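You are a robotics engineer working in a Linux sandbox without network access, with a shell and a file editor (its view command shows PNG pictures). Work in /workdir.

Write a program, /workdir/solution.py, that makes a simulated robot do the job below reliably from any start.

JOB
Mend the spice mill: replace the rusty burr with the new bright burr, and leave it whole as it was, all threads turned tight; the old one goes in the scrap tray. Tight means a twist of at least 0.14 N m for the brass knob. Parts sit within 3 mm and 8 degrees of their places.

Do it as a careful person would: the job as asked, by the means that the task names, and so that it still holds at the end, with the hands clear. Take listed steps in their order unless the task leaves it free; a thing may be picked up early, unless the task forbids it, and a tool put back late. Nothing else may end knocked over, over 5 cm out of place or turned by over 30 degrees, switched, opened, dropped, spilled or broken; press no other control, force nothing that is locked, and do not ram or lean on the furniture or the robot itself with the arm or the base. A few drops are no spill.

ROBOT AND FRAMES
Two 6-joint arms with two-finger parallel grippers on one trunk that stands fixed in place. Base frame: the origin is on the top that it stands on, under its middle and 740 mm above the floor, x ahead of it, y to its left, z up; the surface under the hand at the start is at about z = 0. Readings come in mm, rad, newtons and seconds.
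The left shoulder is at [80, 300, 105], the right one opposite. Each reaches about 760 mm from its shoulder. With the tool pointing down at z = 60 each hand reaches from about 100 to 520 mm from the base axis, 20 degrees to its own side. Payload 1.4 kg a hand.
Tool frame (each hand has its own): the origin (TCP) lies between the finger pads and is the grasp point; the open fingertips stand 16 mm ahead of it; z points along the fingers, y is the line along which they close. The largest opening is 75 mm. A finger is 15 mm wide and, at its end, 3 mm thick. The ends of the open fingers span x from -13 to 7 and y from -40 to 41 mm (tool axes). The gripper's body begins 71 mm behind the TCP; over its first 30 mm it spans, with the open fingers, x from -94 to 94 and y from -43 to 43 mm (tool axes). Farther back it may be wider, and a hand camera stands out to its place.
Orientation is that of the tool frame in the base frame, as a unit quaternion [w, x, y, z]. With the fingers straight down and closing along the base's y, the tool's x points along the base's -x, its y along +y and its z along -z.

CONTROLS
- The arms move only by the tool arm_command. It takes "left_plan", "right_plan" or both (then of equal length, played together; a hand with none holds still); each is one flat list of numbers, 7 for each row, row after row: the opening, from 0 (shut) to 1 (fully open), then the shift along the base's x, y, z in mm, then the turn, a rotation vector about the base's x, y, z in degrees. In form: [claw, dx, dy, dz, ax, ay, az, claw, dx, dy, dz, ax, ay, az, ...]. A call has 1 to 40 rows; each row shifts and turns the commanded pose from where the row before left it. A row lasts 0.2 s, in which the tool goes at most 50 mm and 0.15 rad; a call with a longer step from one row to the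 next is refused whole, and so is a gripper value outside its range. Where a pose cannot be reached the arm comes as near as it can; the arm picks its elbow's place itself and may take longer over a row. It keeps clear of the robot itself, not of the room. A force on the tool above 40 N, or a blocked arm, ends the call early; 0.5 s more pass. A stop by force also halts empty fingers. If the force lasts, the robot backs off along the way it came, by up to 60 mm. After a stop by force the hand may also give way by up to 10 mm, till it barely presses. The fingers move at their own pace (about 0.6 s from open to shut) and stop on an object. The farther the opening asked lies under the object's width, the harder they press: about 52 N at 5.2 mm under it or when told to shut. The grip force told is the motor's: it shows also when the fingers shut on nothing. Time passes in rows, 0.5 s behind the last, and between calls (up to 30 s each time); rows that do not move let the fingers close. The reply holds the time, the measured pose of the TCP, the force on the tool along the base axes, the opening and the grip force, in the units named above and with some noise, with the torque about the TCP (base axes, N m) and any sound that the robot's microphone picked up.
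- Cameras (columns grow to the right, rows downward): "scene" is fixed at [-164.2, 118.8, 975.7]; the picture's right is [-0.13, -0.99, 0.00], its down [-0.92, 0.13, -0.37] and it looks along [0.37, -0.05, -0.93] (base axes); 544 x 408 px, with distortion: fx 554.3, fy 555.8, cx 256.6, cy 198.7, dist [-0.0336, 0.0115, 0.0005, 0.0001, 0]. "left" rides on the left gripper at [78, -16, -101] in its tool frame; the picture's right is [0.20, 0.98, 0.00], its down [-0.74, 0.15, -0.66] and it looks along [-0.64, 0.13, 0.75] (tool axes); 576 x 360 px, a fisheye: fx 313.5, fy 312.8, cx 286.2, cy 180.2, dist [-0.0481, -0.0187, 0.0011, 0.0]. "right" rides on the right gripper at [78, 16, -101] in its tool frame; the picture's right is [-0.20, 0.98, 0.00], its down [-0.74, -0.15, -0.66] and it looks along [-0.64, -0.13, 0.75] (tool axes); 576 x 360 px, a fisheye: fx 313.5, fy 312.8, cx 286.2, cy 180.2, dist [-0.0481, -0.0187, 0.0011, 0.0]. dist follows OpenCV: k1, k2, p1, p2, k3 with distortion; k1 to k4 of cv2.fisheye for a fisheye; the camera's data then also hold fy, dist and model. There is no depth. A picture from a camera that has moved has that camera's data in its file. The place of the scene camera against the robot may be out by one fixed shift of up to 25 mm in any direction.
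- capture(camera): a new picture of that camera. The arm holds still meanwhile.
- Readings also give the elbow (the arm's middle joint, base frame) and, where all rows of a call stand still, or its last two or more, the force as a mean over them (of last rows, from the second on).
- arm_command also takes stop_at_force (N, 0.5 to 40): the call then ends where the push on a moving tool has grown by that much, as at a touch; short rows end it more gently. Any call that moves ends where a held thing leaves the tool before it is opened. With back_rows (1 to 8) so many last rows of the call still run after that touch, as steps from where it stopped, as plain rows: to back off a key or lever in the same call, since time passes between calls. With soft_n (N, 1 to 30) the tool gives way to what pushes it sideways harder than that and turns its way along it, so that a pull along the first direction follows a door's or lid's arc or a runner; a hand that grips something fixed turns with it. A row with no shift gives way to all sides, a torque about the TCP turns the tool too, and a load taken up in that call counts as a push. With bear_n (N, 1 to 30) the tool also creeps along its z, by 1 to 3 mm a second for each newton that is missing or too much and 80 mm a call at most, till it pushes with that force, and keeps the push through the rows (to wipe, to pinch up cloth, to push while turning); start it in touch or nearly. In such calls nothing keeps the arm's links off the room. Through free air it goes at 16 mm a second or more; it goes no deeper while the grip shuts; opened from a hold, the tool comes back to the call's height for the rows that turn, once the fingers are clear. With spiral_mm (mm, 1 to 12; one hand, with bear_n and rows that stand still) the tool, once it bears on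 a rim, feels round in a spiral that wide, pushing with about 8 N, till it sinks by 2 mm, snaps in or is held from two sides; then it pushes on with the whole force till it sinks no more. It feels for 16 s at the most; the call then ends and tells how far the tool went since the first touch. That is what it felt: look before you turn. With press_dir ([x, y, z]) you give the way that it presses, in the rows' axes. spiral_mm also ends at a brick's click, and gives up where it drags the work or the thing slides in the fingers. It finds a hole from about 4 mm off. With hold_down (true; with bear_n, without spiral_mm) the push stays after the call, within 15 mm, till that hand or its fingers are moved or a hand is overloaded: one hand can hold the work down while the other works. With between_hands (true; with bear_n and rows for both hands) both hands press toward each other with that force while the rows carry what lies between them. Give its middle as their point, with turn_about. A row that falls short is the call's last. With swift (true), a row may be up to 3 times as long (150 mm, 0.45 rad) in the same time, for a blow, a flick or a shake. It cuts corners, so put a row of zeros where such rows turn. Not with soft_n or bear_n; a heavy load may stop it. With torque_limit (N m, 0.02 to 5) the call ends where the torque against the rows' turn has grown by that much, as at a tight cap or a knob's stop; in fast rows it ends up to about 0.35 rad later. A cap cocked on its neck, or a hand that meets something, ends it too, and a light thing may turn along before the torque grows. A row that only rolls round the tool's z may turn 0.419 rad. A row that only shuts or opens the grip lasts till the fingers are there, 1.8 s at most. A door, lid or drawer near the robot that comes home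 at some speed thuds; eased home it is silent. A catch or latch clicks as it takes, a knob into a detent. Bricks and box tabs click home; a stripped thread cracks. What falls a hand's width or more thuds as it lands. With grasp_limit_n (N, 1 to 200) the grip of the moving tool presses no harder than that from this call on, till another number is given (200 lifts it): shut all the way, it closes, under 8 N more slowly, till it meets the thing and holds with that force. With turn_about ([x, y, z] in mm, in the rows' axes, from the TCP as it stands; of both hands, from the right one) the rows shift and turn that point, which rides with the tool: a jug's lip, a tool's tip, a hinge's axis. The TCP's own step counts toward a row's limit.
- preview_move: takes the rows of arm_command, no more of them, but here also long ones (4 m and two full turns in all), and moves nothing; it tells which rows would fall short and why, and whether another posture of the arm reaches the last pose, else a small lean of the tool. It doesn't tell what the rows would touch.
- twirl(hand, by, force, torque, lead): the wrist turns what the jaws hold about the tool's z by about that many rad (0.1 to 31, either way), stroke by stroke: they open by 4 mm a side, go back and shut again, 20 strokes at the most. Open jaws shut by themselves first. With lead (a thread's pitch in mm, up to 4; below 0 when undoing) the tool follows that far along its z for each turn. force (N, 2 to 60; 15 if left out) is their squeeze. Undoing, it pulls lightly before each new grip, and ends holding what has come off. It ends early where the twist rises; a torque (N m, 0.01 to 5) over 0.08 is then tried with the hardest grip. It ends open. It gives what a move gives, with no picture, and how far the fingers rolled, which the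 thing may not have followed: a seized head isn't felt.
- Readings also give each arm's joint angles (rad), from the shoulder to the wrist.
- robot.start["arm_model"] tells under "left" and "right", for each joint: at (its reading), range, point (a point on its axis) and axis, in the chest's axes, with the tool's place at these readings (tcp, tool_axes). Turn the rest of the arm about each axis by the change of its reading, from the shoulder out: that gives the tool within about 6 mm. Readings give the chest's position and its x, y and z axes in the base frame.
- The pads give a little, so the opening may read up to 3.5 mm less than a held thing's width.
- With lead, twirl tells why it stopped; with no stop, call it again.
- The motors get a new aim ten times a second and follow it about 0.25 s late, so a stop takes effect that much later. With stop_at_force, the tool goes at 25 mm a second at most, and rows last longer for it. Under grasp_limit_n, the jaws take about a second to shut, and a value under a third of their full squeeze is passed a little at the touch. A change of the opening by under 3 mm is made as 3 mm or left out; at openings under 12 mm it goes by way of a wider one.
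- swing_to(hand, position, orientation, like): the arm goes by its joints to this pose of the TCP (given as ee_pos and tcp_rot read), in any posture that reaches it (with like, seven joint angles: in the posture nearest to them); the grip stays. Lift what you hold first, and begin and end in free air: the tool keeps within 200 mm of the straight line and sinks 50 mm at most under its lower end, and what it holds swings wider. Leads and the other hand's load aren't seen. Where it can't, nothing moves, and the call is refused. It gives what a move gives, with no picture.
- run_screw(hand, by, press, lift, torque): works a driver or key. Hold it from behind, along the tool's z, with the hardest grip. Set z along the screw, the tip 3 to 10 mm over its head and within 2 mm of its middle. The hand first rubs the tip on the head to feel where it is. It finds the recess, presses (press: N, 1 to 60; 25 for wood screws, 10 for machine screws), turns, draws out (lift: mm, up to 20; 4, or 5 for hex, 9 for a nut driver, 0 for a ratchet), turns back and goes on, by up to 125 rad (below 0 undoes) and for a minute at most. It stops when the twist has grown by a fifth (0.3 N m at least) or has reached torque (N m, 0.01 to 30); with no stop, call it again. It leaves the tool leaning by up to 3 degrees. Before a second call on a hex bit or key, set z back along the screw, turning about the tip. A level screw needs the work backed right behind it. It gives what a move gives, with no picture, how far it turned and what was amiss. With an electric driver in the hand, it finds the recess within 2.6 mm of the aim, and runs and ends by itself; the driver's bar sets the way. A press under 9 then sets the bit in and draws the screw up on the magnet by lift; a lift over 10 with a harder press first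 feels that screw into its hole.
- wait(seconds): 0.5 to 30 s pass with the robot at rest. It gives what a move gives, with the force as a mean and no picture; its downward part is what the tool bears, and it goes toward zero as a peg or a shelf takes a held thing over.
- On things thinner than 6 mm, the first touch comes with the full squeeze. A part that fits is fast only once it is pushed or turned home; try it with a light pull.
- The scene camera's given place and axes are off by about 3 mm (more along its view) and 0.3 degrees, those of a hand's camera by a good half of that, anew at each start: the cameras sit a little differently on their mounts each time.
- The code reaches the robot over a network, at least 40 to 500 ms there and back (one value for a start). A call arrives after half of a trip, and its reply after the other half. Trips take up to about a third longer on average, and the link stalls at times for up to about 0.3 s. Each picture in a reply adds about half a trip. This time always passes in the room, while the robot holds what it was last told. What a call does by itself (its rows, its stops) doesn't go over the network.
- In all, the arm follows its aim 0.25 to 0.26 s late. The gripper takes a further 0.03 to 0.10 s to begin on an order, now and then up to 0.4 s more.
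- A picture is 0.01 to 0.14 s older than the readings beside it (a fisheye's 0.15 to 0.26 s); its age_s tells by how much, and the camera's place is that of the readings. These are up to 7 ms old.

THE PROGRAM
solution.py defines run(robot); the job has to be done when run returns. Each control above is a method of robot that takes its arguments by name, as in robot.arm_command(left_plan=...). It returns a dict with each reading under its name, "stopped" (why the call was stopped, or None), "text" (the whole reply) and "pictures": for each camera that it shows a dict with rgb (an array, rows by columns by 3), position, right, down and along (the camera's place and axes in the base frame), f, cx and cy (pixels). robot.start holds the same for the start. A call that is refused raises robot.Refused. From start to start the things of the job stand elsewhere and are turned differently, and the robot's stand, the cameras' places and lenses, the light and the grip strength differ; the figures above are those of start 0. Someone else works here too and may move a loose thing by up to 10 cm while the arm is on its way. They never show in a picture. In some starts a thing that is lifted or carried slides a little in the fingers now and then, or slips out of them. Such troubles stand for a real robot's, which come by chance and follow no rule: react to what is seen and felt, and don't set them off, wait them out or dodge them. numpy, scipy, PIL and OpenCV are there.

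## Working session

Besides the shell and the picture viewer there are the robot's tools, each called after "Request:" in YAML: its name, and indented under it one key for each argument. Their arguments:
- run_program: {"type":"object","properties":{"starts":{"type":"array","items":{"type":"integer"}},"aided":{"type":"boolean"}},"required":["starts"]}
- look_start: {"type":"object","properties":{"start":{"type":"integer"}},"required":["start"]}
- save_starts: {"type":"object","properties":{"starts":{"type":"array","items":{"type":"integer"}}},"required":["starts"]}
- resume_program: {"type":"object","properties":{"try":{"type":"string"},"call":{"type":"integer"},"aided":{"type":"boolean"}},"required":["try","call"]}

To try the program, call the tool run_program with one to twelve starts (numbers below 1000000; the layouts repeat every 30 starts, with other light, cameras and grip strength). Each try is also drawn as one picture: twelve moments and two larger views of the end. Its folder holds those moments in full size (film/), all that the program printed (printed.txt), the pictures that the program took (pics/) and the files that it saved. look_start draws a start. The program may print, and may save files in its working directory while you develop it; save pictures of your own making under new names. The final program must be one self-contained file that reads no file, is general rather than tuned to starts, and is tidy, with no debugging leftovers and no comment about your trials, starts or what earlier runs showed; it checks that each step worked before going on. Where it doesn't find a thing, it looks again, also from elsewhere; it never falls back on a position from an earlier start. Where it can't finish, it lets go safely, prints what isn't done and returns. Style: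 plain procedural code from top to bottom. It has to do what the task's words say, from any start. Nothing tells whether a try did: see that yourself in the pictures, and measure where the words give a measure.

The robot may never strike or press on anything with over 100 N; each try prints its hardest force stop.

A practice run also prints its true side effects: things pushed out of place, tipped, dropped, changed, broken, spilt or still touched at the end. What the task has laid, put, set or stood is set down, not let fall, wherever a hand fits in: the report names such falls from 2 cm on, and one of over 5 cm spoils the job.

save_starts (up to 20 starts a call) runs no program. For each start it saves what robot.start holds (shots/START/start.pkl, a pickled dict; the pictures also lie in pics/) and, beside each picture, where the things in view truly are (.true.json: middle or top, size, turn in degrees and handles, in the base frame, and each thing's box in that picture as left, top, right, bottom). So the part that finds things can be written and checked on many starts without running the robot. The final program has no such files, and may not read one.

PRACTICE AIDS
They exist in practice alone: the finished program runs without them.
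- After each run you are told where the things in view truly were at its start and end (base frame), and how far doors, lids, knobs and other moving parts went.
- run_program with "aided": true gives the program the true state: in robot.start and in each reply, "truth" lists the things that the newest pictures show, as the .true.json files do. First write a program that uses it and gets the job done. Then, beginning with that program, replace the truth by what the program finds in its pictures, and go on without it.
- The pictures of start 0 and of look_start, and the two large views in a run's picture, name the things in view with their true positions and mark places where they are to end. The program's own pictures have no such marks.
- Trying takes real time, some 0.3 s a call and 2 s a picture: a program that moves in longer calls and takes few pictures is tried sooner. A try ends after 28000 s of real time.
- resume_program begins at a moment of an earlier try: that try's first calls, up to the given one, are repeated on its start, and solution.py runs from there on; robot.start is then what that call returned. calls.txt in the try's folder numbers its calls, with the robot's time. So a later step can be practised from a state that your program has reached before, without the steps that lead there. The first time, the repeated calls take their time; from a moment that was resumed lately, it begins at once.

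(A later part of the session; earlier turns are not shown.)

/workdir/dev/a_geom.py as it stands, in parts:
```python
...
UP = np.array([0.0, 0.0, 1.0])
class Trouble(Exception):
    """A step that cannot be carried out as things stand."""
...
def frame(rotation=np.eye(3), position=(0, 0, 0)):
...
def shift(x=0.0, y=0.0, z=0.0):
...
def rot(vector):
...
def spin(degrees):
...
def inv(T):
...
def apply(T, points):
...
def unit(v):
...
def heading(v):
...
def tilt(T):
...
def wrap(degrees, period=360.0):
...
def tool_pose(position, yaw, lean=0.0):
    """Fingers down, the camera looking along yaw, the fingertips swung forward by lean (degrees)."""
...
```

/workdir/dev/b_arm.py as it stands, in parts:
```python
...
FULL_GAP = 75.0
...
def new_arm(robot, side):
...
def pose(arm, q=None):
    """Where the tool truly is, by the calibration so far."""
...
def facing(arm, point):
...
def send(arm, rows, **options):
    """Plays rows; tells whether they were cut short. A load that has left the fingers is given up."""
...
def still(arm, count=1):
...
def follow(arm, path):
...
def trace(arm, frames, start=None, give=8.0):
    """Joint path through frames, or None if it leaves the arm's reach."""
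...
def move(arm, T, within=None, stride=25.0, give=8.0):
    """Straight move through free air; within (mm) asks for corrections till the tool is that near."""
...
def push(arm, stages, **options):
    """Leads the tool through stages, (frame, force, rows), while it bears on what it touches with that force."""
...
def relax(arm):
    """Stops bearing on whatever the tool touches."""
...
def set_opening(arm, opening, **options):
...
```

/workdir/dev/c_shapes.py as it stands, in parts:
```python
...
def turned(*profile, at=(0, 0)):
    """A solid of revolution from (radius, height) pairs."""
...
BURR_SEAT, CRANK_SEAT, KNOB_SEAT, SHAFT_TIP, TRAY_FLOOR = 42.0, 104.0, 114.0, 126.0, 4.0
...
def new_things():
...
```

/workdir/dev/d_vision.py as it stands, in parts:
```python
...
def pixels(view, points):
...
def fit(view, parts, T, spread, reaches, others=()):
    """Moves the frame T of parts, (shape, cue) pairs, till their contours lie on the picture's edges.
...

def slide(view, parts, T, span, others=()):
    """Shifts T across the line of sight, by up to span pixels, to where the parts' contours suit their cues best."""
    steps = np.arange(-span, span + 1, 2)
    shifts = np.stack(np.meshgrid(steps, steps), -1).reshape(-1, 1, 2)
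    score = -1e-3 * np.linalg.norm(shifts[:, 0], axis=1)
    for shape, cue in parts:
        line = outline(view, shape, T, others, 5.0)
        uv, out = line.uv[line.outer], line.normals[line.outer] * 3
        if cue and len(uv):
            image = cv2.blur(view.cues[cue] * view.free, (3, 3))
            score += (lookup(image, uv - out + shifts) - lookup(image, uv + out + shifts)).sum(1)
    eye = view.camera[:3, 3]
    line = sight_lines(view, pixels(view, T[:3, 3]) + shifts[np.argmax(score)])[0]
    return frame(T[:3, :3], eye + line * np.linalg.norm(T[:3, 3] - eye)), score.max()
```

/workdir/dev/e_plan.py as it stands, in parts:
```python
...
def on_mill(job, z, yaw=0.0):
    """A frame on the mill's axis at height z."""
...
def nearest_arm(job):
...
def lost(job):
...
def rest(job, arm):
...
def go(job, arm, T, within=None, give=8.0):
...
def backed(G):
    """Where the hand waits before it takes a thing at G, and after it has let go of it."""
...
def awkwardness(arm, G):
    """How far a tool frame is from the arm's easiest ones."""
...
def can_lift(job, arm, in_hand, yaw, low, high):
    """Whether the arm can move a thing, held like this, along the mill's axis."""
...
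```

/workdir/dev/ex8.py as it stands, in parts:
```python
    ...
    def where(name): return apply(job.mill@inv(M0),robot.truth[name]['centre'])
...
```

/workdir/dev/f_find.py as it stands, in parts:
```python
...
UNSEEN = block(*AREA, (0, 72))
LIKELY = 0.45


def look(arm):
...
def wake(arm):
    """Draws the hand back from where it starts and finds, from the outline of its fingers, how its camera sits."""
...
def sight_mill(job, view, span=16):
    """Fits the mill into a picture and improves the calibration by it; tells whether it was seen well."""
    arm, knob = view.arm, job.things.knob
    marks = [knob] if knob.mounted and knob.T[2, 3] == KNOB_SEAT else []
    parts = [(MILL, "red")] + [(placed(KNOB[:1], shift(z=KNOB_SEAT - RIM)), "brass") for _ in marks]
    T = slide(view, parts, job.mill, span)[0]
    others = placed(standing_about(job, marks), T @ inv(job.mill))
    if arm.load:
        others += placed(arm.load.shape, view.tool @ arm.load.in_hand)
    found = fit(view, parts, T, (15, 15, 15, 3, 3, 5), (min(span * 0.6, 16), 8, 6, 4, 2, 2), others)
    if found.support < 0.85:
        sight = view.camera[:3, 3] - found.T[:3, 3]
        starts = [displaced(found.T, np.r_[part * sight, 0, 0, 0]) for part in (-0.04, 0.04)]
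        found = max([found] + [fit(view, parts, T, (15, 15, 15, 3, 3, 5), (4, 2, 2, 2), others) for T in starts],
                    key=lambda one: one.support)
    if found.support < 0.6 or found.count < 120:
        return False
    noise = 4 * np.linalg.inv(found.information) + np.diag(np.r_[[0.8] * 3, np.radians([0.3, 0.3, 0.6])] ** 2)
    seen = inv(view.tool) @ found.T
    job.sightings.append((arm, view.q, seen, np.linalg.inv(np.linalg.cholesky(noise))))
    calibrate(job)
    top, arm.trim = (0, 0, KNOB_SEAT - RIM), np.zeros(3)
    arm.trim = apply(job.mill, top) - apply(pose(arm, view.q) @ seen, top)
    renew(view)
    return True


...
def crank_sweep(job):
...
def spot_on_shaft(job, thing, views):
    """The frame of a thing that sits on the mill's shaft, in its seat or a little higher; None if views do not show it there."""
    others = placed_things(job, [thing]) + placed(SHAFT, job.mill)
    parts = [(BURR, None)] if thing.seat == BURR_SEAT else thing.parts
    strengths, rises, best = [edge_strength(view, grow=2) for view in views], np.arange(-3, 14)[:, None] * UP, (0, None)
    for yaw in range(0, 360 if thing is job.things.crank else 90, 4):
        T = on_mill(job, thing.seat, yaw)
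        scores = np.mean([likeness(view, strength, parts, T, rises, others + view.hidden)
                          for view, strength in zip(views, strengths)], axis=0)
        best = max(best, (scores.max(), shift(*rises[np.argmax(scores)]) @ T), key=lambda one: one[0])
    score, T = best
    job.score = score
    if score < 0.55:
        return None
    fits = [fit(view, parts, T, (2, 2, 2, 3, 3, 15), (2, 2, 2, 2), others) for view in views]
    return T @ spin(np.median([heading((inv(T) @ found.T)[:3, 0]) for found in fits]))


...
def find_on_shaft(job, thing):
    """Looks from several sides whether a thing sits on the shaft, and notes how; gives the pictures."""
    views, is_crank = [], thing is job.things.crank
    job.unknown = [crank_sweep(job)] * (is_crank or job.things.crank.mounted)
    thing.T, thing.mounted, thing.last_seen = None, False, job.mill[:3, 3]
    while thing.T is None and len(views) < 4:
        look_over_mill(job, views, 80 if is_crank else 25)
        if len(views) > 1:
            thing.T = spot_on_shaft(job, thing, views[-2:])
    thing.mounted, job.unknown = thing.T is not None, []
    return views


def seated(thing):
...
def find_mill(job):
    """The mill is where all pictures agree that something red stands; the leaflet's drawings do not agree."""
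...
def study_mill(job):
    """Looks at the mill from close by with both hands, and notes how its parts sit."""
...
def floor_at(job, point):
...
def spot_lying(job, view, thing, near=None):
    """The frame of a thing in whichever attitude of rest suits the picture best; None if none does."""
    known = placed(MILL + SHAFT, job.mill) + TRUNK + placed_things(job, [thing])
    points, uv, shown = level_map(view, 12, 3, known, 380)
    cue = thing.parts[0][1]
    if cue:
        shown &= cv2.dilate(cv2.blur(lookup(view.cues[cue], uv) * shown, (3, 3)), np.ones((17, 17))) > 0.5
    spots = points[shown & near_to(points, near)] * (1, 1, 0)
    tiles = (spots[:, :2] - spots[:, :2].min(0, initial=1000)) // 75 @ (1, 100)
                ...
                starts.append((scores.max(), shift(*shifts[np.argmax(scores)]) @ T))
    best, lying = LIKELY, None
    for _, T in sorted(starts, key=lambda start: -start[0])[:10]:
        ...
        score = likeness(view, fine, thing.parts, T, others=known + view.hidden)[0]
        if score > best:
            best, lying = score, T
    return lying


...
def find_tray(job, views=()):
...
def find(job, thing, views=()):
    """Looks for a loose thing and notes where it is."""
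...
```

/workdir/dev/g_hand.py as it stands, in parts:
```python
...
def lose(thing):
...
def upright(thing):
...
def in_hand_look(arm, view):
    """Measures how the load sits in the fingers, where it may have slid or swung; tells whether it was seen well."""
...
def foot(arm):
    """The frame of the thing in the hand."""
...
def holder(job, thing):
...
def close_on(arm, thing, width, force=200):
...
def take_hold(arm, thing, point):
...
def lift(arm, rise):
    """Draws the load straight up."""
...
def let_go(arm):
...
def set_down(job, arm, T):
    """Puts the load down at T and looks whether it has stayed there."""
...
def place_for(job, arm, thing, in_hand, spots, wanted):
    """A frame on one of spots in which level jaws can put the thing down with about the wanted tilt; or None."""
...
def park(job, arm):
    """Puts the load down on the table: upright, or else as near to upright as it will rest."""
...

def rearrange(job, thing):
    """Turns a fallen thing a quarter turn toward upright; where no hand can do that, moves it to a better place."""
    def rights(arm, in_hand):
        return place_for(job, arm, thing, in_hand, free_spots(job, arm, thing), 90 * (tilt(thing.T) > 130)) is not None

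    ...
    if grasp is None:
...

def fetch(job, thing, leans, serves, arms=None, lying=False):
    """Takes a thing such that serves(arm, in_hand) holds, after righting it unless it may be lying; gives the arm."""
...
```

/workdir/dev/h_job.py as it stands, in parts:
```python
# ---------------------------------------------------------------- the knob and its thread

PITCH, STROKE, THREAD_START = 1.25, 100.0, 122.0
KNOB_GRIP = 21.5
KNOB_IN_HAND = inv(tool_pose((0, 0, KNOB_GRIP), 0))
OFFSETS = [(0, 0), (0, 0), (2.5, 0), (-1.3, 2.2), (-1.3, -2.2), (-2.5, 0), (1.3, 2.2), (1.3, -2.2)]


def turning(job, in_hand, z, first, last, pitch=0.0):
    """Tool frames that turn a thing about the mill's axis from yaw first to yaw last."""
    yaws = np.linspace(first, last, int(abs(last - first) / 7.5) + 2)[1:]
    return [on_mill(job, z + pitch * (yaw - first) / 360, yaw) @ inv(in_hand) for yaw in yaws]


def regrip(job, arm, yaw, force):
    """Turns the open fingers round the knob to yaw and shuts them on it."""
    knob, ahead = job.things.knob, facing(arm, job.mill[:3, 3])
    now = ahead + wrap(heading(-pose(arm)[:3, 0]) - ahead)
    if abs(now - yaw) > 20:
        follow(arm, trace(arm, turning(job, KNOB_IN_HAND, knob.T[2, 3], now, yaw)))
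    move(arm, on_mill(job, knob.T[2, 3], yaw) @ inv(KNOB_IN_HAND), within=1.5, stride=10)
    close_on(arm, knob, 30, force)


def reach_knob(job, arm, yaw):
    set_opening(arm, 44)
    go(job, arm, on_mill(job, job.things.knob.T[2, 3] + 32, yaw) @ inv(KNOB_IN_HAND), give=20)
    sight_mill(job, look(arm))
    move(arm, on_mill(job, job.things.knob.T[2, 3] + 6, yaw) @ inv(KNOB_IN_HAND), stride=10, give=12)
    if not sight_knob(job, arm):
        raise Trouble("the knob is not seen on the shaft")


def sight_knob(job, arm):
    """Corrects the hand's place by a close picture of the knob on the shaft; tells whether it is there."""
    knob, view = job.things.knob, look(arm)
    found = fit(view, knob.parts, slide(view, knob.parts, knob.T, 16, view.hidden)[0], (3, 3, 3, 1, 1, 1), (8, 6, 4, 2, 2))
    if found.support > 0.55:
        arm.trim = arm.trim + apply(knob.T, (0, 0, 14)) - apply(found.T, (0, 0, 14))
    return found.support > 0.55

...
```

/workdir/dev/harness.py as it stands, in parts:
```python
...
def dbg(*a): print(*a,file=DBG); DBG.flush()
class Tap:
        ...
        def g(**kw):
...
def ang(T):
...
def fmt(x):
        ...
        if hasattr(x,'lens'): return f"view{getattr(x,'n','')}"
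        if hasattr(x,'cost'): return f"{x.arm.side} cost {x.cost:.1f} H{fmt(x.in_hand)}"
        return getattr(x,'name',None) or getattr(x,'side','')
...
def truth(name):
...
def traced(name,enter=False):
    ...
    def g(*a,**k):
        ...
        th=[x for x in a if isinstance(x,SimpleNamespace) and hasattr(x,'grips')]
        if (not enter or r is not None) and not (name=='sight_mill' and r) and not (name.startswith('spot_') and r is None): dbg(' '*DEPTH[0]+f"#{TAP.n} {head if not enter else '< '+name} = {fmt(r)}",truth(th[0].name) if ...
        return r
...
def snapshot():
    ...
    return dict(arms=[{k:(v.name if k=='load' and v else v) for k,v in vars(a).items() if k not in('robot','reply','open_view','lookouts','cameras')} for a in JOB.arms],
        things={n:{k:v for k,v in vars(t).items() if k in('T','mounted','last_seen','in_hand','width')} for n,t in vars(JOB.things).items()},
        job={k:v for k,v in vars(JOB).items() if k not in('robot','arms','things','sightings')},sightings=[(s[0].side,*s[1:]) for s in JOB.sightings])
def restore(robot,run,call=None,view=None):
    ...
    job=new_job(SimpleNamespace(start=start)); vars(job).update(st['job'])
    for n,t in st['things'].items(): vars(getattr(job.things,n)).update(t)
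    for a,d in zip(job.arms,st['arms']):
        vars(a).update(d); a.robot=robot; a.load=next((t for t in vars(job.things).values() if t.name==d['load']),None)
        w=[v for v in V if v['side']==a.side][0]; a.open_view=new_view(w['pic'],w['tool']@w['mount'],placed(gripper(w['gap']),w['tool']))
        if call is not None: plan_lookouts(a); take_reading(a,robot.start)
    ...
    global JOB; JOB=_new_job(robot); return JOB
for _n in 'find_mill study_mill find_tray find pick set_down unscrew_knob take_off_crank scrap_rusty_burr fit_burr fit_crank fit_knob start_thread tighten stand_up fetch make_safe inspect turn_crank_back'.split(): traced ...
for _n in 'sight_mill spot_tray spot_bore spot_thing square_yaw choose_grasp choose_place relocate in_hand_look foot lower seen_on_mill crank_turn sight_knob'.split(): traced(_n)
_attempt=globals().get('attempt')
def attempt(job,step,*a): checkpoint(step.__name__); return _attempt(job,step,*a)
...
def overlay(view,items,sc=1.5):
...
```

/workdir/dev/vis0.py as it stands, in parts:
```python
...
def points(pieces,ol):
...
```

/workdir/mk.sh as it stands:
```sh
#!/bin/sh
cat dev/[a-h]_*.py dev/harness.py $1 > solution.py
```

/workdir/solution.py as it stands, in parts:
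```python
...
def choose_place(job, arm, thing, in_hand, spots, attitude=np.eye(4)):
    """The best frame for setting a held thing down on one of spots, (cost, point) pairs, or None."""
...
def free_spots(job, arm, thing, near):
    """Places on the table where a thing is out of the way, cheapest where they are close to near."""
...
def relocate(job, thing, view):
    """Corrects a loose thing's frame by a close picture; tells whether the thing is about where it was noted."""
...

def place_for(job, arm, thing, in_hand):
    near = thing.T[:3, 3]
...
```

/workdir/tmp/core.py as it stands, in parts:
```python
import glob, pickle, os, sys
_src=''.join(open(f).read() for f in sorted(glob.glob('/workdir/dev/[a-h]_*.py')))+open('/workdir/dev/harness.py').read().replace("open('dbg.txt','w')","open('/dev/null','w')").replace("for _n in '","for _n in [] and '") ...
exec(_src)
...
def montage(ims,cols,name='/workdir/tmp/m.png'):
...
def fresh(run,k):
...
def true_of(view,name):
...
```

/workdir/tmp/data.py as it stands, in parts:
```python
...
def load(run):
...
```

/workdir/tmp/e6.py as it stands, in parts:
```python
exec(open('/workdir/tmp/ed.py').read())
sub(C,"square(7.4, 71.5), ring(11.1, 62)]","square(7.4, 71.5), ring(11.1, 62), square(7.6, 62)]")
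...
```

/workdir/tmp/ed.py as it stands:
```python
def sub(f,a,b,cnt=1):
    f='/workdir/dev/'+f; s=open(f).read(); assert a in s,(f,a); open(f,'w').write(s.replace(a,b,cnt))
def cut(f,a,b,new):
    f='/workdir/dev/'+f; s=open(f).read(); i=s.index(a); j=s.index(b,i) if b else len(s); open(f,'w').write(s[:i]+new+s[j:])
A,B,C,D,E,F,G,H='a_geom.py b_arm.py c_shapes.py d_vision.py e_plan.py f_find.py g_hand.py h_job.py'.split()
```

```bash
cd /workdir && cat > tmp/e7.py <<'E'
exec(open('/workdir/tmp/ed.py').read())
sub(F,"LIKELY = 0.45\n","")
sub(F,"best, lying = LIKELY, None","best, lying = convincing(thing.parts), None")
sub(F,"    if score < 0.55:\n","    if score < convincing(parts):\n")
sub(D,"def slide(",'''def convincing(parts):
    """The likeness from which on parts count as seen; edges alone must suit better than edges and colour."""
    return 0.45 if parts[0][1] else 0.6


def slide(''')
open('/workdir/dev/'+H,'w').write('''# ---------------------------------------------------------------- the knob and its thread

PITCH, STROKE, THREAD_START = 1.25, 100.0, 122.0
KNOB_GRIP = 21.5
KNOB_IN_HAND = inv(tool_pose((0, 0, KNOB_GRIP), 0))
OFFSETS = [(0, 0), (0, 0), (-2, 0), (2, 0), (0, 2.2), (0, -2.2), (-3.8, 0), (3.8, 0)]


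def turning(job, in_hand, z, first, last, pitch=0.0):
    """Tool frames that turn a thing about the mill's axis from yaw first to yaw last."""
    yaws = np.linspace(first, last, int(abs(last - first) / 7.5) + 2)[1:]
    return [on_mill(job, z + pitch * (yaw - first) / 360, yaw) @ inv(in_hand) for yaw in yaws]


def hand_yaw(job, arm):
    ahead = facing(arm, job.mill[:3, 3])
    return ahead + wrap(heading(-pose(arm)[:3, 0]) - ahead)


def aside(G, offset):
    """The tool frame G, shifted level by offset: (ahead, left) as the hand's camera looks."""
    return shift(*apply(spin(heading(np.cross(G[:3, 1], UP))), (*offset, 0))) @ G


def take_aim(job, arm):
    """One picture from above the mill tells both how the load sits in the fingers and where the mill is."""
    view = look(arm)
    in_hand_look(arm, view)
    sight_mill(job, view)


def regrip(job, arm, yaw, force):
    """Turns the open fingers round the knob to yaw and shuts them on it."""
    knob = job.things.knob
    if abs(hand_yaw(job, arm) - yaw) > 20:
        follow(arm, trace(arm, turning(job, KNOB_IN_HAND, knob.T[2, 3], hand_yaw(job, arm), yaw)))
    move(arm, on_mill(job, knob.T[2, 3], yaw) @ inv(KNOB_IN_HAND), within=1.5, stride=10)
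    close_on(arm, knob, 30, force)


def reach_knob(job, arm, yaw):
    knob = job.things.knob
    set_opening(arm, 44)
    go(job, arm, on_mill(job, knob.T[2, 3] + 32, yaw) @ inv(KNOB_IN_HAND), give=20)
    sight_mill(job, look(arm))
    move(arm, on_mill(job, knob.T[2, 3] + 6, yaw) @ inv(KNOB_IN_HAND), stride=10, give=12)
    sight_knob(job, arm)


def sight_knob(job, arm):
    """Corrects the hand's place by a close picture of the knob on the shaft."""
    knob, view = job.things.knob, look(arm)
    found = fit(view, knob.parts, slide(view, knob.parts, knob.T, 16, view.hidden)[0], (3, 3, 3, 1, 1, 1), (8, 6, 4, 2, 2))
    if found.support < 0.55:
        lose(knob)
        raise Trouble("the knob is not seen on the shaft")
    arm.trim = arm.trim + apply(knob.T, (0, 0, 14)) - apply(found.T, (0, 0, 14))


def comes_up(arm):
    """Pulls lightly; tells whether what the fingers hold comes along."""
    start = pose(arm)
    for rise, least in ((3, 3.5), (11, 9)):
        push(arm, [(shift(z=rise) @ start, 2.5 * UP, 4)])
        if pose(arm)[2, 3] - start[2, 3] < least:
            relax(arm)
            return False
    return True


def unscrew_knob(job):
    knob, arm = job.things.knob, nearest_arm(job)
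    ahead = facing(arm, job.mill[:3, 3])
    if knob.mounted:
        reach_knob(job, arm, ahead - STROKE)
        for _ in range(20):
            regrip(job, arm, ahead - STROKE, 200)
            z = knob.T[2, 3]
            push(arm, [(T, 1.0 * UP, 1) for T in turning(job, KNOB_IN_HAND, z, ahead - STROKE, ahead + STROKE, PITCH)])
            knob.T = on_mill(job, min(z + PITCH * STROKE / 180, THREAD_START))
            if comes_up(arm):
                knob.T, knob.mounted = pose(arm) @ KNOB_IN_HAND, False
                take_hold(arm, knob, knob.grips[0][0])
                break
            set_opening(arm, 44)
        else:
            raise Trouble("the knob does not come off")
    if holder(job, knob):
        park(job, holder(job, knob))


def start_thread(job, arm):
    """Sets the held knob on the shaft and turns it till the thread holds it."""
    knob, ahead = arm.load, facing(arm, job.mill[:3, 3])
    first, last = ahead + STROKE, ahead - STROKE
    for offset in OFFSETS:
        go(job, arm, on_mill(job, 145, first) @ inv(KNOB_IN_HAND), give=20)
        take_aim(job, arm)
        if knob.in_hand[2, 2] > -0.99:
            break
        level = frame(KNOB_IN_HAND[:3, :3], knob.in_hand[:3, 3])
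        above = on_mill(job, SHAFT_TIP + 5, first) @ inv(level)
        beside = aside(above, offset) @ inv(above)
        move(arm, beside @ above, within=0.8)
        touch = shift(z=-5.5) @ beside @ above
        push(arm, [(touch, -3 * UP, 5), (touch, -3 * UP, 2)])
        push(arm, [(beside @ T, -3 * UP, 1) for T in turning(job, level, foot(arm)[2, 3], first, last, PITCH)])
        relax(arm)
        if not comes_up(arm):
            knob.T, knob.mounted, arm.load = on_mill(job, THREAD_START - 0.7), True, None
            set_opening(arm, 44)
            return sight_knob(job, arm)
        follow(arm, trace(arm, turning(job, level, SHAFT_TIP + 12, last, first), give=20))
    park(job, arm)
    raise Trouble("the knob does not catch its thread")


def tighten(job, arm):
    """Turns the knob on in small steps; tells whether the twist has grown to well above what is asked."""
    regrip(job, arm, facing(arm, job.mill[:3, 3]) + 60, 200)
    twists = []
    while len(twists) < 24 and not (len(twists) > 2 and min(twists[-2:]) > 0.42):
        send(arm, [[0, 0, 0, 0, 0, 0, -1.25]] * 2 + still(arm, 2))
        twists.append(arm.twist)
    set_opening(arm, 44)
    return len(twists) < 24 or max(twists) > 0.5


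def fit_knob(job):
    knob, arm = job.things.knob, nearest_arm(job)
    ahead = facing(arm, job.mill[:3, 3])
    if knob.mounted and knob.T[2, 3] > THREAD_START - 2:
        unscrew_knob(job)
    if knob.mounted:
        reach_knob(job, arm, ahead + STROKE)
    else:
        fetch(job, knob, (0,), lambda *_: True, [arm])
        lift(arm, 25)
        start_thread(job, arm)
    for _ in range(24):
        regrip(job, arm, ahead + STROKE, 10)
        z = knob.T[2, 3]
        frames = turning(job, KNOB_IN_HAND, z, ahead + STROKE, ahead - STROKE, PITCH)
        stopped = push(arm, [(T, 0 * UP, 1) for T in frames], torque_limit=0.15)
        relax(arm)
        set_opening(arm, 44)
        knob.T = on_mill(job, max(z - PITCH * (ahead + STROKE - hand_yaw(job, arm)) / 360, KNOB_SEAT))
        if (stopped or z <= KNOB_SEAT) and tighten(job, arm):
            knob.T, job.tight = on_mill(job, KNOB_SEAT), True
            return move(arm, backed(pose(arm)), stride=12, give=40)
    raise Trouble("the knob does not get tight")


# ---------------------------------------------------------------- crank and burrs

def by_the_eye(job, yaw):
    """The test for a grasp by which the crank, pointing along yaw, can be moved along the shaft."""
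    return lambda arm, in_hand: (np.linalg.norm(in_hand[:3, 3]) < 30
                                 and can_lift(job, arm, in_hand, yaw, CRANK_SEAT, SHAFT_TIP + 16))


def take_off_crank(job):
    crank = job.things.crank
    if crank.mounted:
        find_on_shaft(job, crank)
        if not crank.mounted:
            raise Trouble("the crank is not seen on the mill")
        arm = fetch(job, crank, (0, 10, 20, 30), by_the_eye(job, heading(crank.T[:3, 0])))
        lift(arm, max(SHAFT_TIP + 14 - foot(arm)[2, 3], 25))
        park(job, arm)


def scrapped(job):
    rusty = job.things.rusty
    return rusty.T is not None and floor_at(job, apply(rusty.T, rusty.middle)) > 0


def scrap_rusty_burr(job):
    rusty = job.things.rusty

    def place(arm, in_hand):
        spots = [(0, job.tray[:3, 3] + TRAY_FLOOR * UP)]
        return next(filter(lambda T: T is not None, (place_for(job, arm, rusty, in_hand, spots, tilt(T)) for T in rusty.rests)), None)

    def serves(arm, in_hand):
        free = not rusty.mounted or can_lift(job, arm, in_hand, heading(rusty.T[:3, 0]), BURR_SEAT, SHAFT_TIP + 18)
        return free and place(arm, in_hand) is not None

    if scrapped(job):
        return
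    find_tray(job)
    arm = fetch(job, rusty, (20, 15, 25, 30, 35) if upright(rusty) else (0, 15, 30), serves, lying=True)
    lift(arm, SHAFT_TIP + 16 - foot(arm)[2, 3] if rusty.mounted else 25)
    T = place(arm, rusty.in_hand)
    if T is None:
        raise Trouble("the hand cannot get to the tray")
    set_down(job, arm, T)
    if not scrapped(job):
        raise Trouble("the rusty burr is not seen in the tray")


def thread_burr(job, arm, yaw):
    """Brings the held burr over the tip of the shaft; gives the tool's frame for the burr's seat."""
    burr = arm.load
    for offset in OFFSETS:
        hover = on_mill(job, SHAFT_TIP + 20, yaw) @ inv(burr.in_hand) @ shift(24, 0, -10)
        if offset is OFFSETS[0]:
            go(job, arm, hover, give=15)
        else:
            move(arm, hover, give=15)
        take_aim(job, arm)
        tip = aside(on_mill(job, SHAFT_TIP, yaw) @ inv(burr.in_hand), offset)
        move(arm, shift(z=14) @ tip, within=3)
        move(arm, shift(z=6) @ tip, within=0.7)
        push(arm, [(shift(z=-4) @ tip, -1 * UP, 5), (shift(z=-7) @ tip, -2 * UP, 3)])
        if foot(arm)[2, 3] < SHAFT_TIP - 6:
            burr.mounted = True
            return shift(z=BURR_SEAT - SHAFT_TIP) @ tip
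        move(arm, shift(z=12) @ tip)
    raise Trouble("the bright burr does not go onto the shaft")


def seat_burr(arm, G):
    """Slides the burr down the shaft to the tool's frame G, and stirs it where it catches on the mill's throat."""
    push(arm, [(shift(z=15) @ G, -1 * UP, int(max(pose(arm)[2, 3] - G[2, 3], 0) / 7) + 1)])
    for radius in (0, 2, 4, 6):
        turns = np.arange(1, 13) * np.pi / 6
        start = pose(arm)[2, 3] - G[2, 3]
        push(arm, [(shift(radius * np.cos(a), radius * np.sin(a), max(start - 3 * a, start - 8, 0) if radius else start * (1 - a / 6.28))
                    @ G, -2 * UP, 1) for a in turns])
        if pose(arm)[2, 3] < G[2, 3] + 4:
            break
    push(arm, [(G, -3 * UP, 4)])
    relax(arm)


def fit_burr(job):
    burr = job.things.bright

    def yaws(arm, in_hand):
        return [yaw for yaw in job.crank_yaw + np.arange(0, 360, 90) if can_lift(job, arm, in_hand, yaw, BURR_SEAT, SHAFT_TIP + 20)]

    if seated(burr):
        return
    arm = fetch(job, burr, (18, 12, 24, 30, 36), lambda arm, in_hand: yaws(arm, in_hand) and in_hand[2, 2] < -0.7)
    if burr.mounted:
        G = on_mill(job, BURR_SEAT, heading(burr.T[:3, 0])) @ inv(burr.in_hand)
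    else:
        lift(arm, 25)
        yaw = min(yaws(arm, burr.in_hand) or [job.crank_yaw],
                  key=lambda yaw: awkwardness(arm, on_mill(job, 0, yaw) @ inv(burr.in_hand)))
        G = thread_burr(job, arm, yaw)
    seat_burr(arm, G)
    let_go(arm)
    find_on_shaft(job, burr)
    if not seated(burr):
        raise Trouble("the bright burr is not seen in its seat")


def fit_crank(job):
    """Dips one corner of the crank's eye beside the burr's square, draws it against the square and levels it."""
    crank, burr = job.things.crank, job.things.bright
    if seated(crank):
        return
    take_off_crank(job)
    square_at = job.crank_yaw + wrap(heading(burr.T[:3, 0]) - job.crank_yaw, 90)
    arm = fetch(job, crank, (0, 10, 20, 30), by_the_eye(job, square_at))
    lift(arm, 25)
    sx, sy = np.where(apply(inv(on_mill(job, 0, square_at)), arm.points[0])[:2] > 0, 1, -1)

    def at(z, yaw, out=0.0, dip=0.0):
        return on_mill(job, z, yaw) @ frame(rot(np.radians([-sy * dip, sx * dip, 0])), (sx * out, sy * out, 0)) @ inv(crank.in_hand)

    for yaw in square_at + np.array([0, 0, 3, -3, 6, -6]):
        go(job, arm, at(SHAFT_TIP + 22, yaw), give=15)
        take_aim(job, arm)
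        move(arm, at(SHAFT_TIP + 7, yaw, 0.5, 8), within=1.2, give=12)
        push(arm, [(at(119, yaw, 0.5, 8), -1 * UP, 5)])
        if foot(arm)[2, 3] < SHAFT_TIP - 3:
            inward = spin(yaw)[:3, :3] @ unit(np.array([-sx, -sy, 0]))
            push(arm, [(at(118, yaw, 3.5, 8), -1.5 * inward, 4), (at(113.5, yaw, 3.5, 8), -1.5 * inward - 3 * UP, 4),
                       (at(113.5, yaw, 2.5, 8), -4 * UP, 2), (at(112, yaw, -1.2, 8), 5 * inward - 4 * UP, 8),
                       (at(107, yaw, -1, 4), 3 * inward - 5 * UP, 6), (at(CRANK_SEAT, yaw), -6 * UP, 6)])
            if foot(arm)[2, 3] < CRANK_SEAT + 4:
                break
        push(arm, [(at(SHAFT_TIP + 10, yaw), 0 * UP, 6)])
    else:
        park(job, arm)
        find_on_shaft(job, burr)
        raise Trouble("the crank does not go onto the burr's square")
    z, crank.mounted = foot(arm)[2, 3], True
    push(arm, [(T, -3 * UP, 2) for T in turning(job, crank.in_hand, z, yaw, job.crank_yaw)])
    relax(arm)
    let_go(arm)
    find_on_shaft(job, crank)
    if not seated(crank):
        raise Trouble("the crank is not seen in its seat")


def turn_crank(job, turn):
    """Takes the handle between the open fingers and leads the crank round by turn degrees."""
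    crank, arm = job.things.crank, nearest_arm(job)
    first = heading(crank.T[:3, 0])
    forks = [inv(tool_pose((70, 0, 36), yaw)) for yaw in (0, 180)]
    fork = min(forks, key=lambda in_hand: awkwardness(arm, on_mill(job, 0, first + turn / 2) @ inv(in_hand)))
    set_opening(arm, 45)
    go(job, arm, backed(crank.T @ inv(fork)), give=25)
    move(arm, crank.T @ inv(fork), within=2.5, stride=10, give=15)
    set_opening(arm, 25)
    push(arm, [(T, 0 * UP, 2) for T in turning(job, fork, CRANK_SEAT, first, first + turn)])
    set_opening(arm, 45)
    move(arm, backed(pose(arm)), stride=12, give=30)


# ---------------------------------------------------------------- the job

def new_job(robot):
    return SimpleNamespace(robot=robot, arms=[new_arm(robot, side) for side in ("left", "right")], things=new_things(),
                           mill=None, tray=None, crank_yaw=None, tight=False, sightings=[], unknown=[],
                           failures=0, random=np.random.default_rng(0))


def survey(job):
    views = find_mill(job) + study_mill(job)
    find_tray(job, views)
    find(job, job.things.bright, views)


def inspect_mill(job):
    """Checks that crank and knob sit as they did, and turns the crank back if it has been turned."""
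    crank, knob = job.things.crank, job.things.knob
    for _ in range(6):
        views = find_on_shaft(job, crank)
        T = spot_on_shaft(job, knob, views[-2:])
        if not crank.mounted or T is None:
            raise Trouble("crank and knob are not seen on the mill")
        if T[2, 3] > KNOB_SEAT + 3.5:
            knob.T, job.tight = T, False
            return [unscrew_knob, fit_crank, fit_knob, inspect_mill]
        turn = wrap(job.crank_yaw - heading(crank.T[:3, 0]))
        if abs(turn) < 5:
            return []
        turn_crank(job, np.clip(turn, -60, 60))
    raise Trouble("the crank does not point as it did")


def inspect_tray(job):
    find_tray(job)
    lose(job.things.rusty)
    find(job, job.things.rusty)
    return [] if scrapped(job) else [scrap_rusty_burr, inspect_tray]


def put_in_order(job):
    """After a mishap: no hand presses or holds anything, and the place of every part is known."""
    for arm in job.arms:
        if not arm.resting:
            relax(arm)
            if arm.load is None:
                set_opening(arm, np.clip(arm.gap, 50, FULL_GAP))
            else:
                if arm.load.mounted:
                    lift(arm, SHAFT_TIP + 16 - foot(arm)[2, 3])
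                park(job, arm)
    if job.tray is not None:
        for thing in lost(job):
            find(job, thing)


def attempt(job, step):
    """Does a step, trying again after mishaps; gives the steps that it calls for next, or None if it cannot be done."""
    for job.failures in range(8):
        try:
            if job.failures:
                put_in_order(job)
            return step(job) or []
        except (Trouble, job.robot.Refused) as trouble:
            print(f"{step.__name__}: {trouble}")
    return None


def withdraw(job):
    for arm in job.arms:
        if arm.load:
            park(job, arm)
        if not arm.resting:
            rest(job, arm)


def run(robot):
    job = new_job(robot)
    for arm in job.arms:
        wake(arm)
    steps = [survey, unscrew_knob, take_off_crank, scrap_rusty_burr, fit_burr, fit_crank, fit_knob, inspect_mill, inspect_tray]
    for _ in range(20):
        more = attempt(job, steps[0]) if steps else None
        if more is None:
            break
        steps = more + steps[1:]
    attempt(job, withdraw)
    print("Not done: " + ", ".join(step.__name__ for step in steps) if steps else "The mill is mended.")


''')
E
python3 tmp/e7.py
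```

```text
(no output)
```

```bash
cd /workdir && cat > tmp/e8.py <<'E'
exec(open('/workdir/tmp/ed.py').read())
cut(H,'def seat_burr(','def fit_burr(','''def seat_burr(arm, G):
    """Slides the burr down the shaft to the tool's frame G, and stirs it where it catches on the way."""
    push(arm, [(shift(z=14) @ G, -1 * UP, int(abs(pose(arm)[2, 3] - G[2, 3]) / 7) + 1), (G, -1 * UP, 7)])
    for radius in (2, 4, 6):
        height = pose(arm)[2, 3] - G[2, 3]
        if height > 4:
            circle = [shift(radius * np.cos(a), radius * np.sin(a), height - 2) @ G for a in np.arange(14) * np.pi / 6]
            push(arm, [(T, -1.5 * UP, 1) for T in circle] + [(G, -1 * UP, 5)])
    push(arm, [(G, -3 * UP, 3)])
    relax(arm)


''')
sub(F,"job.unknown = [crank_sweep(job)] * (is_crank or job.things.crank.mounted)","job.unknown = [crank_sweep(job)] if thing.T is None or job.things.crank.mounted else []")
sub(F,"marks = [knob] if knob.mounted and knob.T[2, 3] == KNOB_SEAT else []","marks = [knob] if knob.mounted and abs(knob.T[2, 3] - KNOB_SEAT) < 0.1 else []")
sub(H,"if (stopped or z <= KNOB_SEAT) and tighten","if (stopped and z < KNOB_SEAT + 3 or z <= KNOB_SEAT) and tighten")
sub(H,'''        spots = [(0, job.tray[:3, 3] + TRAY_FLOOR * UP)]
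        return next(filter(lambda T: T is not None, (place_for(job, arm, rusty, in_hand, spots, tilt(T)) for T in rusty.rests)), None)
''','''        spots = [(abs(x) / 20, apply(job.tray, (x, 0, TRAY_FLOOR))) for x in (0, -18, 18)]
        return place_for(job, arm, rusty, in_hand, spots, [tilt(rest) for rest in rusty.rests])
''')
cut(G,'def place_for(','def rearrange(','''def place_for(job, arm, thing, in_hand, spots, tilts):
    """A frame on one of spots in which level jaws can put the thing down with about the first of tilts that can be had."""
    attitudes = [frame((tool_pose((0, 0, 0), 0, lean) @ in_hand)[:3, :3]) for lean in range(-56, 61, 2)]
    attitudes = [T for T in attitudes if abs(apply(T, thing.middle * (1, 1, 0))[2]) < 15]
    for wanted in tilts:
        for attitude in sorted(attitudes, key=lambda T: abs(tilt(T) - wanted))[::2]:
            T = choose_place(job, arm, thing, in_hand, spots, attitude) if abs(tilt(attitude) - wanted) < 17 else None
            if T is not None:
                return T
    return None


def park(job, arm):
    """Puts the load down on the table: upright, or else as near to upright as it will rest."""
    thing = arm.load
    T = place_for(job, arm, thing, thing.in_hand, free_spots(job, arm, thing), map(tilt, [*thing.rests, foot(arm)]))
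    if T is None:
        raise Trouble(f"there is no free place for the {thing.name}")
    set_down(job, arm, T)


''')
sub(G,"free_spots(job, arm, thing), 90 * (tilt(thing.T) > 130))","free_spots(job, arm, thing), [90 * (tilt(thing.T) > 130)])")
sub(H,'''                park(job, arm)
    if job.tray is not None:
        for thing in lost(job):
            find(job, thing)
''','''                park(job, arm)
''')
sub(H,'''"""After a mishap: no hand presses or holds anything, and the place of every part is known."""''','''"""After a mishap: no hand presses or holds anything."""''')
sub(H,'''                put_in_order(job)
            return''','''                put_in_order(job)
            if step not in (wake_up, survey, withdraw):
                for thing in lost(job):
                    find(job, thing)
            return''')
sub(H,'''    for arm in job.arms:
        wake(arm)
    steps = [survey, unscrew_knob, take_off_crank, scrap_rusty_burr, fit_burr, fit_crank, fit_knob, inspect_mill, inspect_tray]''','''    steps = [wake_up, survey, unscrew_knob, take_off_crank, scrap_rusty_burr, fit_burr, fit_crank, fit_knob,
             inspect_mill, inspect_tray]''')
sub(H,'''def survey(job):''','''def wake_up(job):
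    for arm in job.arms:
        wake(arm)


def survey(job):''')
f='/workdir/dev/harness.py'; s=open(f).read()
s=s.replace("'find_mill study_mill find_tray find pick set_down unscrew_knob take_off_crank scrap_rusty_burr fit_burr fit_crank fit_knob start_thread tighten stand_up fetch make_safe inspect turn_crank_back'","'find_tray find take set_down start_thread tighten rearrange put_in_order turn_crank thread_burr seat_burr'")
s=s.replace("'sight_mill spot_tray spot_bore spot_thing square_yaw choose_grasp choose_place relocate in_hand_look foot lower seen_on_mill crank_turn sight_knob'","'sight_mill spot_tray spot_bore spot_lying spot_on_shaft spot_in_mill choose_grasp relocate in_hand_look lower'")
s=s.replace('''        if hasattr(x,'cost'): return f"{x.arm.side} cost {x.cost:.1f} H{fmt(x.in_hand)}"''','''        if hasattr(x,'cost'): return f"{x.arm.side} c{x.cost:.1f} {x.G[:3,3].round().astype(int)} {ang(x.G)[:2]}"''')
s=s.replace("('T','mounted','last_seen','in_hand','width')","('T','mounted','last_seen','in_hand','width','grip')")
s=s.replace("if k not in('robot','arms','things','sightings')","if k not in('robot','arms','things','sightings','random')")
s=s.replace("    for n,t in st['things'].items(): vars(getattr(job.things,n)).update(t)\n","    for n,t in st['things'].items():\n        th=getattr(job.things,n); vars(th).update(t); th.grip=th.grip or th.grips[0][0]\n    job.robot=robot\n")
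s=s.replace("and not (name.startswith('spot_') and r is None)","and not (name in('spot_tray','spot_bore') and r is None)")
s=s.replace("        return r\n    g.__name__=name","        if name in('spot_lying','spot_on_shaft'): DBG.seek(DBG.tell()-1); dbg(f' score {JOB.score:.2f}')\n        if name in('seat_burr','thread_burr'): dbg('   foot',fmt(foot(a[-2] if name=='thread_burr' else a[0])),truth('bright'))\n        return r\n    g.__name__=name")
s=s.replace("_attempt=globals()","_print=print\ndef print(*a,**k):\n    _print(*a,**k)\n    if not k and TAP: dbg('!!',*a)\n_attempt=globals()")
open(f,'w').write(s)
sub(F,'''        if score > best:
            best, lying = score, T
''','''        job.score = max(job.score, score)
        if score > best:
            best, lying = score, T
''')
sub(F,'''    best, lying = convincing(thing.parts), None
''','''    best, lying = convincing(thing.parts), None
    job.score = 0
''')
E
python3 tmp/e8.py; ./mk.sh; python3 -m pyflakes solution.py 2>/dev/null | head; cat > tmp/b5.py <<'E'
exec(open('/workdir/tmp/core.py').read())
import re
from multiprocessing import Pool
def one(run):
    txt=open(f'/workdir/runs/{run}/dbg.txt').read(); out=[]
    for name,k in re.findall(r'relocate\((.*?) view(\d+)\)',txt):
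        job,v=fresh(run,int(k)); th=next(t for t in vars(job.things).values() if t.name==name); t=true_of(v,name); job.score=0
        T0=th.T; t0=time.time(); ok=relocate(job,th,v); t0=time.time()-t0
        out.append(f"{run[4:]} {k} {name} {ok} {job.score:.2f} "+(f"{apply(th.T,th.middle).round(1)} y{heading(th.T[:3,0]):.0f} t{tilt(th.T):.0f}" if ok else '')+f" true {t['centre']} y{t['yaw']} t{t['tilt']} {t0:.1f}s")
    return '\n'.join(out)
print('\n'.join(Pool(2).map(one,sys.argv[1:])))
E
python3 tmp/b5.py 026_start0 026_start1 026_start10 026_start13 026_start25; ONLY= python3 tmp/a6.py 2>&1 | tail -1
```

```text
start0 17 knob True 0.82 [257.5  63.2   9.7] y-144 t180 true [264.0, 55.0, 10.0] y-159.0 t0 0.7s
start0 22 crank True 0.79 [244.4 416.6  17.1] y33 t0 true [268.0, 409.0, 21.0] y31.0 t0 1.0s
start0 33 rusty burr True 0.66 [164.6 -54.6  37.3] y94 t0 true [166.0, -60.0, 40.0] y-179.0 t0 0.7s
start0 34 bright burr True 0.00 [234.4 210.3  33.3] y69 t0 true [243.0, 201.0, 36.0] y-22.0 t0 0.2s
start0 40 crank True 0.80 [246.7 417.5  16. ] y33 t0 true [268.0, 409.0, 21.0] y31.0 t0 1.0s
start0 49 crank True 0.82 [243.3 414.3  17.4] y31 t0 true [270.0, 408.0, 21.0] y29.0 t0 1.0s
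start0 50 crank True 0.81 [246.3 414.6  16.7] y31 t0 true [270.0, 408.0, 21.0] y29.0 t0 1.0s
start0 59 crank True 0.80 [244.7 415.3  17.3] y32 t0 true [269.0, 407.0, 21.0] y30.0 t0 1.0s
start0 60 crank True 0.80 [245.6 414.5  16.8] y32 t0 true [269.0, 407.0, 21.0] y30.0 t0 1.1s
start0 66 knob True 0.86 [262.6  60.5   5.7] y1 t0 true [264.0, 55.0, 10.0] y-159.0 t0 0.7s
start1 17 knob True 0.85 [142.1  18.7  12.8] y10 t0 true [146.0, 22.0, 10.0] y-134.0 t0 0.7s
start1 22 crank True 0.90 [ 245.  -299.6   19.7] y-179 t0 true [248.0, -295.0, 21.0] y180.0 t0 1.1s
start1 27 rusty burr True 0.76 [ 318.  -167.8   38.2] y27 t0 true [320.0, -165.0, 40.0] y-156.0 t0 0.8s
start1 28 bright burr True 0.00 [262.1 186.   34.4] y46 t0 true [262.0, 189.0, 36.0] y48.0 t0 0.2s
start1 34 crank True 0.90 [ 244.5 -298.4   20.5] y-180 t0 true [248.0, -295.0, 21.0] y180.0 t0 1.1s
start1 37 knob True 0.82 [142.1  21.6  10.2] y11 t0 true [146.0, 22.0, 10.0] y-134.0 t0 0.7s
start10 25 knob True 0.86 [259.   42.1  10.4] y28 t0 true [267.0, 41.0, 10.0] y-180.0 t0 0.6s
start10 30 crank True 0.70 [172.8 431.3  20.2] y99 t0 true [176.0, 432.0, 21.0] y100.0 t0 1.0s
start10 35 rusty burr True 0.71 [182.  -70.6  40.8] y112 t0 true [188.0, -70.0, 40.0] y-69.0 t0 0.7s
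start10 36 bright burr True 0.00 [243.5 332.5  34.6] y47 t0 true [245.0, 328.0, 36.0] y-45.0 t0 0.2s
start13 17 knob True 0.79 [238.3 221.6  10.6] y-145 t180 true [232.0, 221.0, 10.0] y-114.0 t0 0.6s
start13 23 crank True 0.81 [266.8 396.3  18.5] y26 t0 true [262.0, 390.0, 21.0] y25.0 t0 1.0s
start13 28 rusty burr True 0.68 [ 197.4 -119.3   38.7] y55 t0 true [190.0, -116.0, 40.0] y-36.0 t0 0.8s
start13 29 bright burr True 0.00 [298.   55.3  31.8] y16 t0 true [289.0, 57.0, 36.0] y107.0 t0 0.2s
start13 36 crank True 0.80 [270.1 396.   19.5] y25 t0 true [262.0, 390.0, 21.0] y25.0 t0 1.0s
start13 37 crank True 0.82 [268.6 395.9  19.7] y26 t0 true [262.0, 390.0, 21.0] y25.0 t0 1.1s
start13 38 crank True 0.83 [269.3 396.5  19.6] y26 t0 true [262.0, 390.0, 21.0] y25.0 t0 1.0s
start13 41 knob True 0.85 [239.7 222.9   6.9] y1 t0 true [232.0, 221.0, 10.0] y-114.0 t0 0.7s
start25 22 crank True 0.80 [223.5 258.1  18.1] y36 t0 true [225.0, 259.0, 21.0] y37.0 t0 1.0s
start25 27 rusty burr True 0.73 [163.6 -41.5  41.3] y152 t0 true [165.0, -42.0, 40.0] y153.0 t0 0.7s
start25 28 bright burr True 0.00 [161.3  93.   37.8] y20 t0 true [160.0, 93.0, 36.0] y-67.0 t0 0.2s
start25 37 crank True 0.83 [224.3 261.8  18. ] y37 t0 true [225.0, 259.0, 21.0] y37.0 t0 1.0s
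```

```bash
cd /workdir && sed -n '/fit_crank at/,/fit_knob at/p' runs/026_start0/dbg.txt | grep -v "choose_\|pick" | cut -c1-130 | head -50; cat > tmp/b4.py <<'E'
exec(open('/workdir/tmp/core.py').read())
ims=[]
for run,k in (('026_start0',17),('026_start13',17),('026_start1',17),('026_start10',25),('026_start0',66),('026_start1',37)):
    job,v=fresh(run,k); th=job.things.knob; job.score=0; relocate(job,th,v)
    c=(pixels(v,apply(th.T,th.middle))*4).astype(int)
    ims.append(overlay(v,[],4)[max(c[1]-140,0):,max(c[0]-140,0):][:280,:280])
montage(ims,6)
E
python3 tmp/b4.py
```

```text
== fit_crank at call 235
#235 t557 > fit_crank()
  #238 relocate(crank view40) = True TRUE [268.0, 409.0, 21.0] y31.0 t0
 #249 in_hand_look(left) = fit<136.7 81.3 132.6 y-99.4 t0.5> s0.59 n210 
 #256 foot(left) = <129.7 85.7 122.1 y-98.0 t1.4> 
 #260 in_hand_look(left) = fit<132.1 80.3 132.5 y-97.4 t1.4> s0.63 n215 
 #266 foot(left) = <134.7 72.9 110.7 y-98.1 t3.0> 
 #269 in_hand_look(left) = fit<131.5 82.2 131.6 y-94.4 t1.9> s0.64 n213 
 #273 foot(left) = <134.9 71.9 109.8 y-95.1 t2.8> 
 #276 in_hand_look(left) = fit<130.9 81.1 133.0 y-101.0 t2.2> s0.68 n214 
 #281 foot(left) = <134.5 71.9 111.0 y-101.2 t3.2> 
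 #284 in_hand_look(left) = fit<131.1 82.0 133.9 y-91.6 t0.6> s0.67 n218 
 #291 foot(left) = <133.2 73.2 110.8 y-91.8 t2.4> 
 #295 in_hand_look(left) = fit<131.1 80.7 133.6 y-103.6 t0.9> s0.70 n214 
 #300 foot(left) = <134.0 71.7 110.7 y-104.3 t3.2> 
 #302 t687 > set_down(left <220.0 400.0 0.0 y31.5 t0.0>)
  #304 in_hand_look(left) = fit<218.3 400.5 26.5 y32.2 t2.2> s0.78 n214 
   #308 foot(left) = <218.9 399.8 -5.3 y31.6 t0.1> 
  #308 lower(left <220.0 400.0 0.0 y31.5 t0.0>) = -5.25 
  #308 foot(left) = <218.9 399.8 -5.3 y31.6 t0.1> 
  #311 relocate(crank view49) = True TRUE [270.0, 408.0, 21.0] y29.0 t0
 #311 fit_crank TROUBLE the crank does not go onto the burr's square
#311 t704 > make_safe()
#313 t706 > fit_crank()
  #316 relocate(crank view50) = True TRUE [270.0, 408.0, 21.0] y29.0 t0
 #328 in_hand_look(left) = fit<136.3 76.1 132.1 y-98.7 t0.8> s0.62 n203 
 #336 foot(left) = <135.5 73.1 110.7 y-98.0 t2.6> 
 #340 in_hand_look(left) = fit<133.4 81.0 134.5 y-97.1 t2.0> s0.63 n202 
 #343 foot(left) = <135.8 72.4 110.9 y-98.4 t2.7> 
 #346 in_hand_look(left) = fit<132.7 79.1 133.5 y-94.7 t1.9> s0.67 n199 
 #349 foot(left) = <135.9 71.6 109.4 y-95.3 t3.3> 
 #353 in_hand_look(left) = fit<132.1 82.3 135.9 y-100.7 t1.5> s0.75 n202 
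 #358 foot(left) = <133.8 72.8 111.0 y-101.2 t3.0> 
 #361 in_hand_look(left) = fit<133.4 82.2 133.1 y-91.6 t0.8> s0.66 n203 
 #366 foot(left) = <135.0 73.0 110.6 y-92.2 t2.3> 
 #370 in_hand_look(left) = fit<132.0 81.0 133.1 y-104.4 t0.8> s0.75 n202 
 #376 foot(left) = <133.9 72.6 111.7 y-104.3 t3.1> 
 #378 t826 > set_down(left <220.0 400.0 0.0 y31.6 t0.0>)
  #380 in_hand_look(left) = fit<215.2 399.2 27.8 y32.2 t1.7> s0.79 n202 
   #385 foot(left) = <219.4 398.8 -2.9 y31.4 t0.3> 
  #385 lower(left <220.0 400.0 0.0 y31.6 t0.0>) = -2.89 
  #385 foot(left) = <219.4 398.8 -2.9 y31.4 t0.3> 
  #388 relocate(crank view59) = True TRUE [269.0, 407.0, 21.0] y30.0 t0
 #388 fit_crank TROUBLE the crank does not go onto the burr's square
#388 t845 > make_safe()
#390 t847 > fit_crank()
  #393 relocate(crank view60) = True TRUE [269.0, 407.0, 21.0] y30.0 t0
 #404 in_hand_look(left) = fit<133.5 78.3 133.6 y-99.2 t1.4> s0.72 n208 
 #408 foot(left) = <136.3 73.3 110.7 y-98.3 t3.1> 
 #411 in_hand_look(left) = fit<133.1 78.7 128.8 y-97.5 t2.4> s0.63 n203 
```

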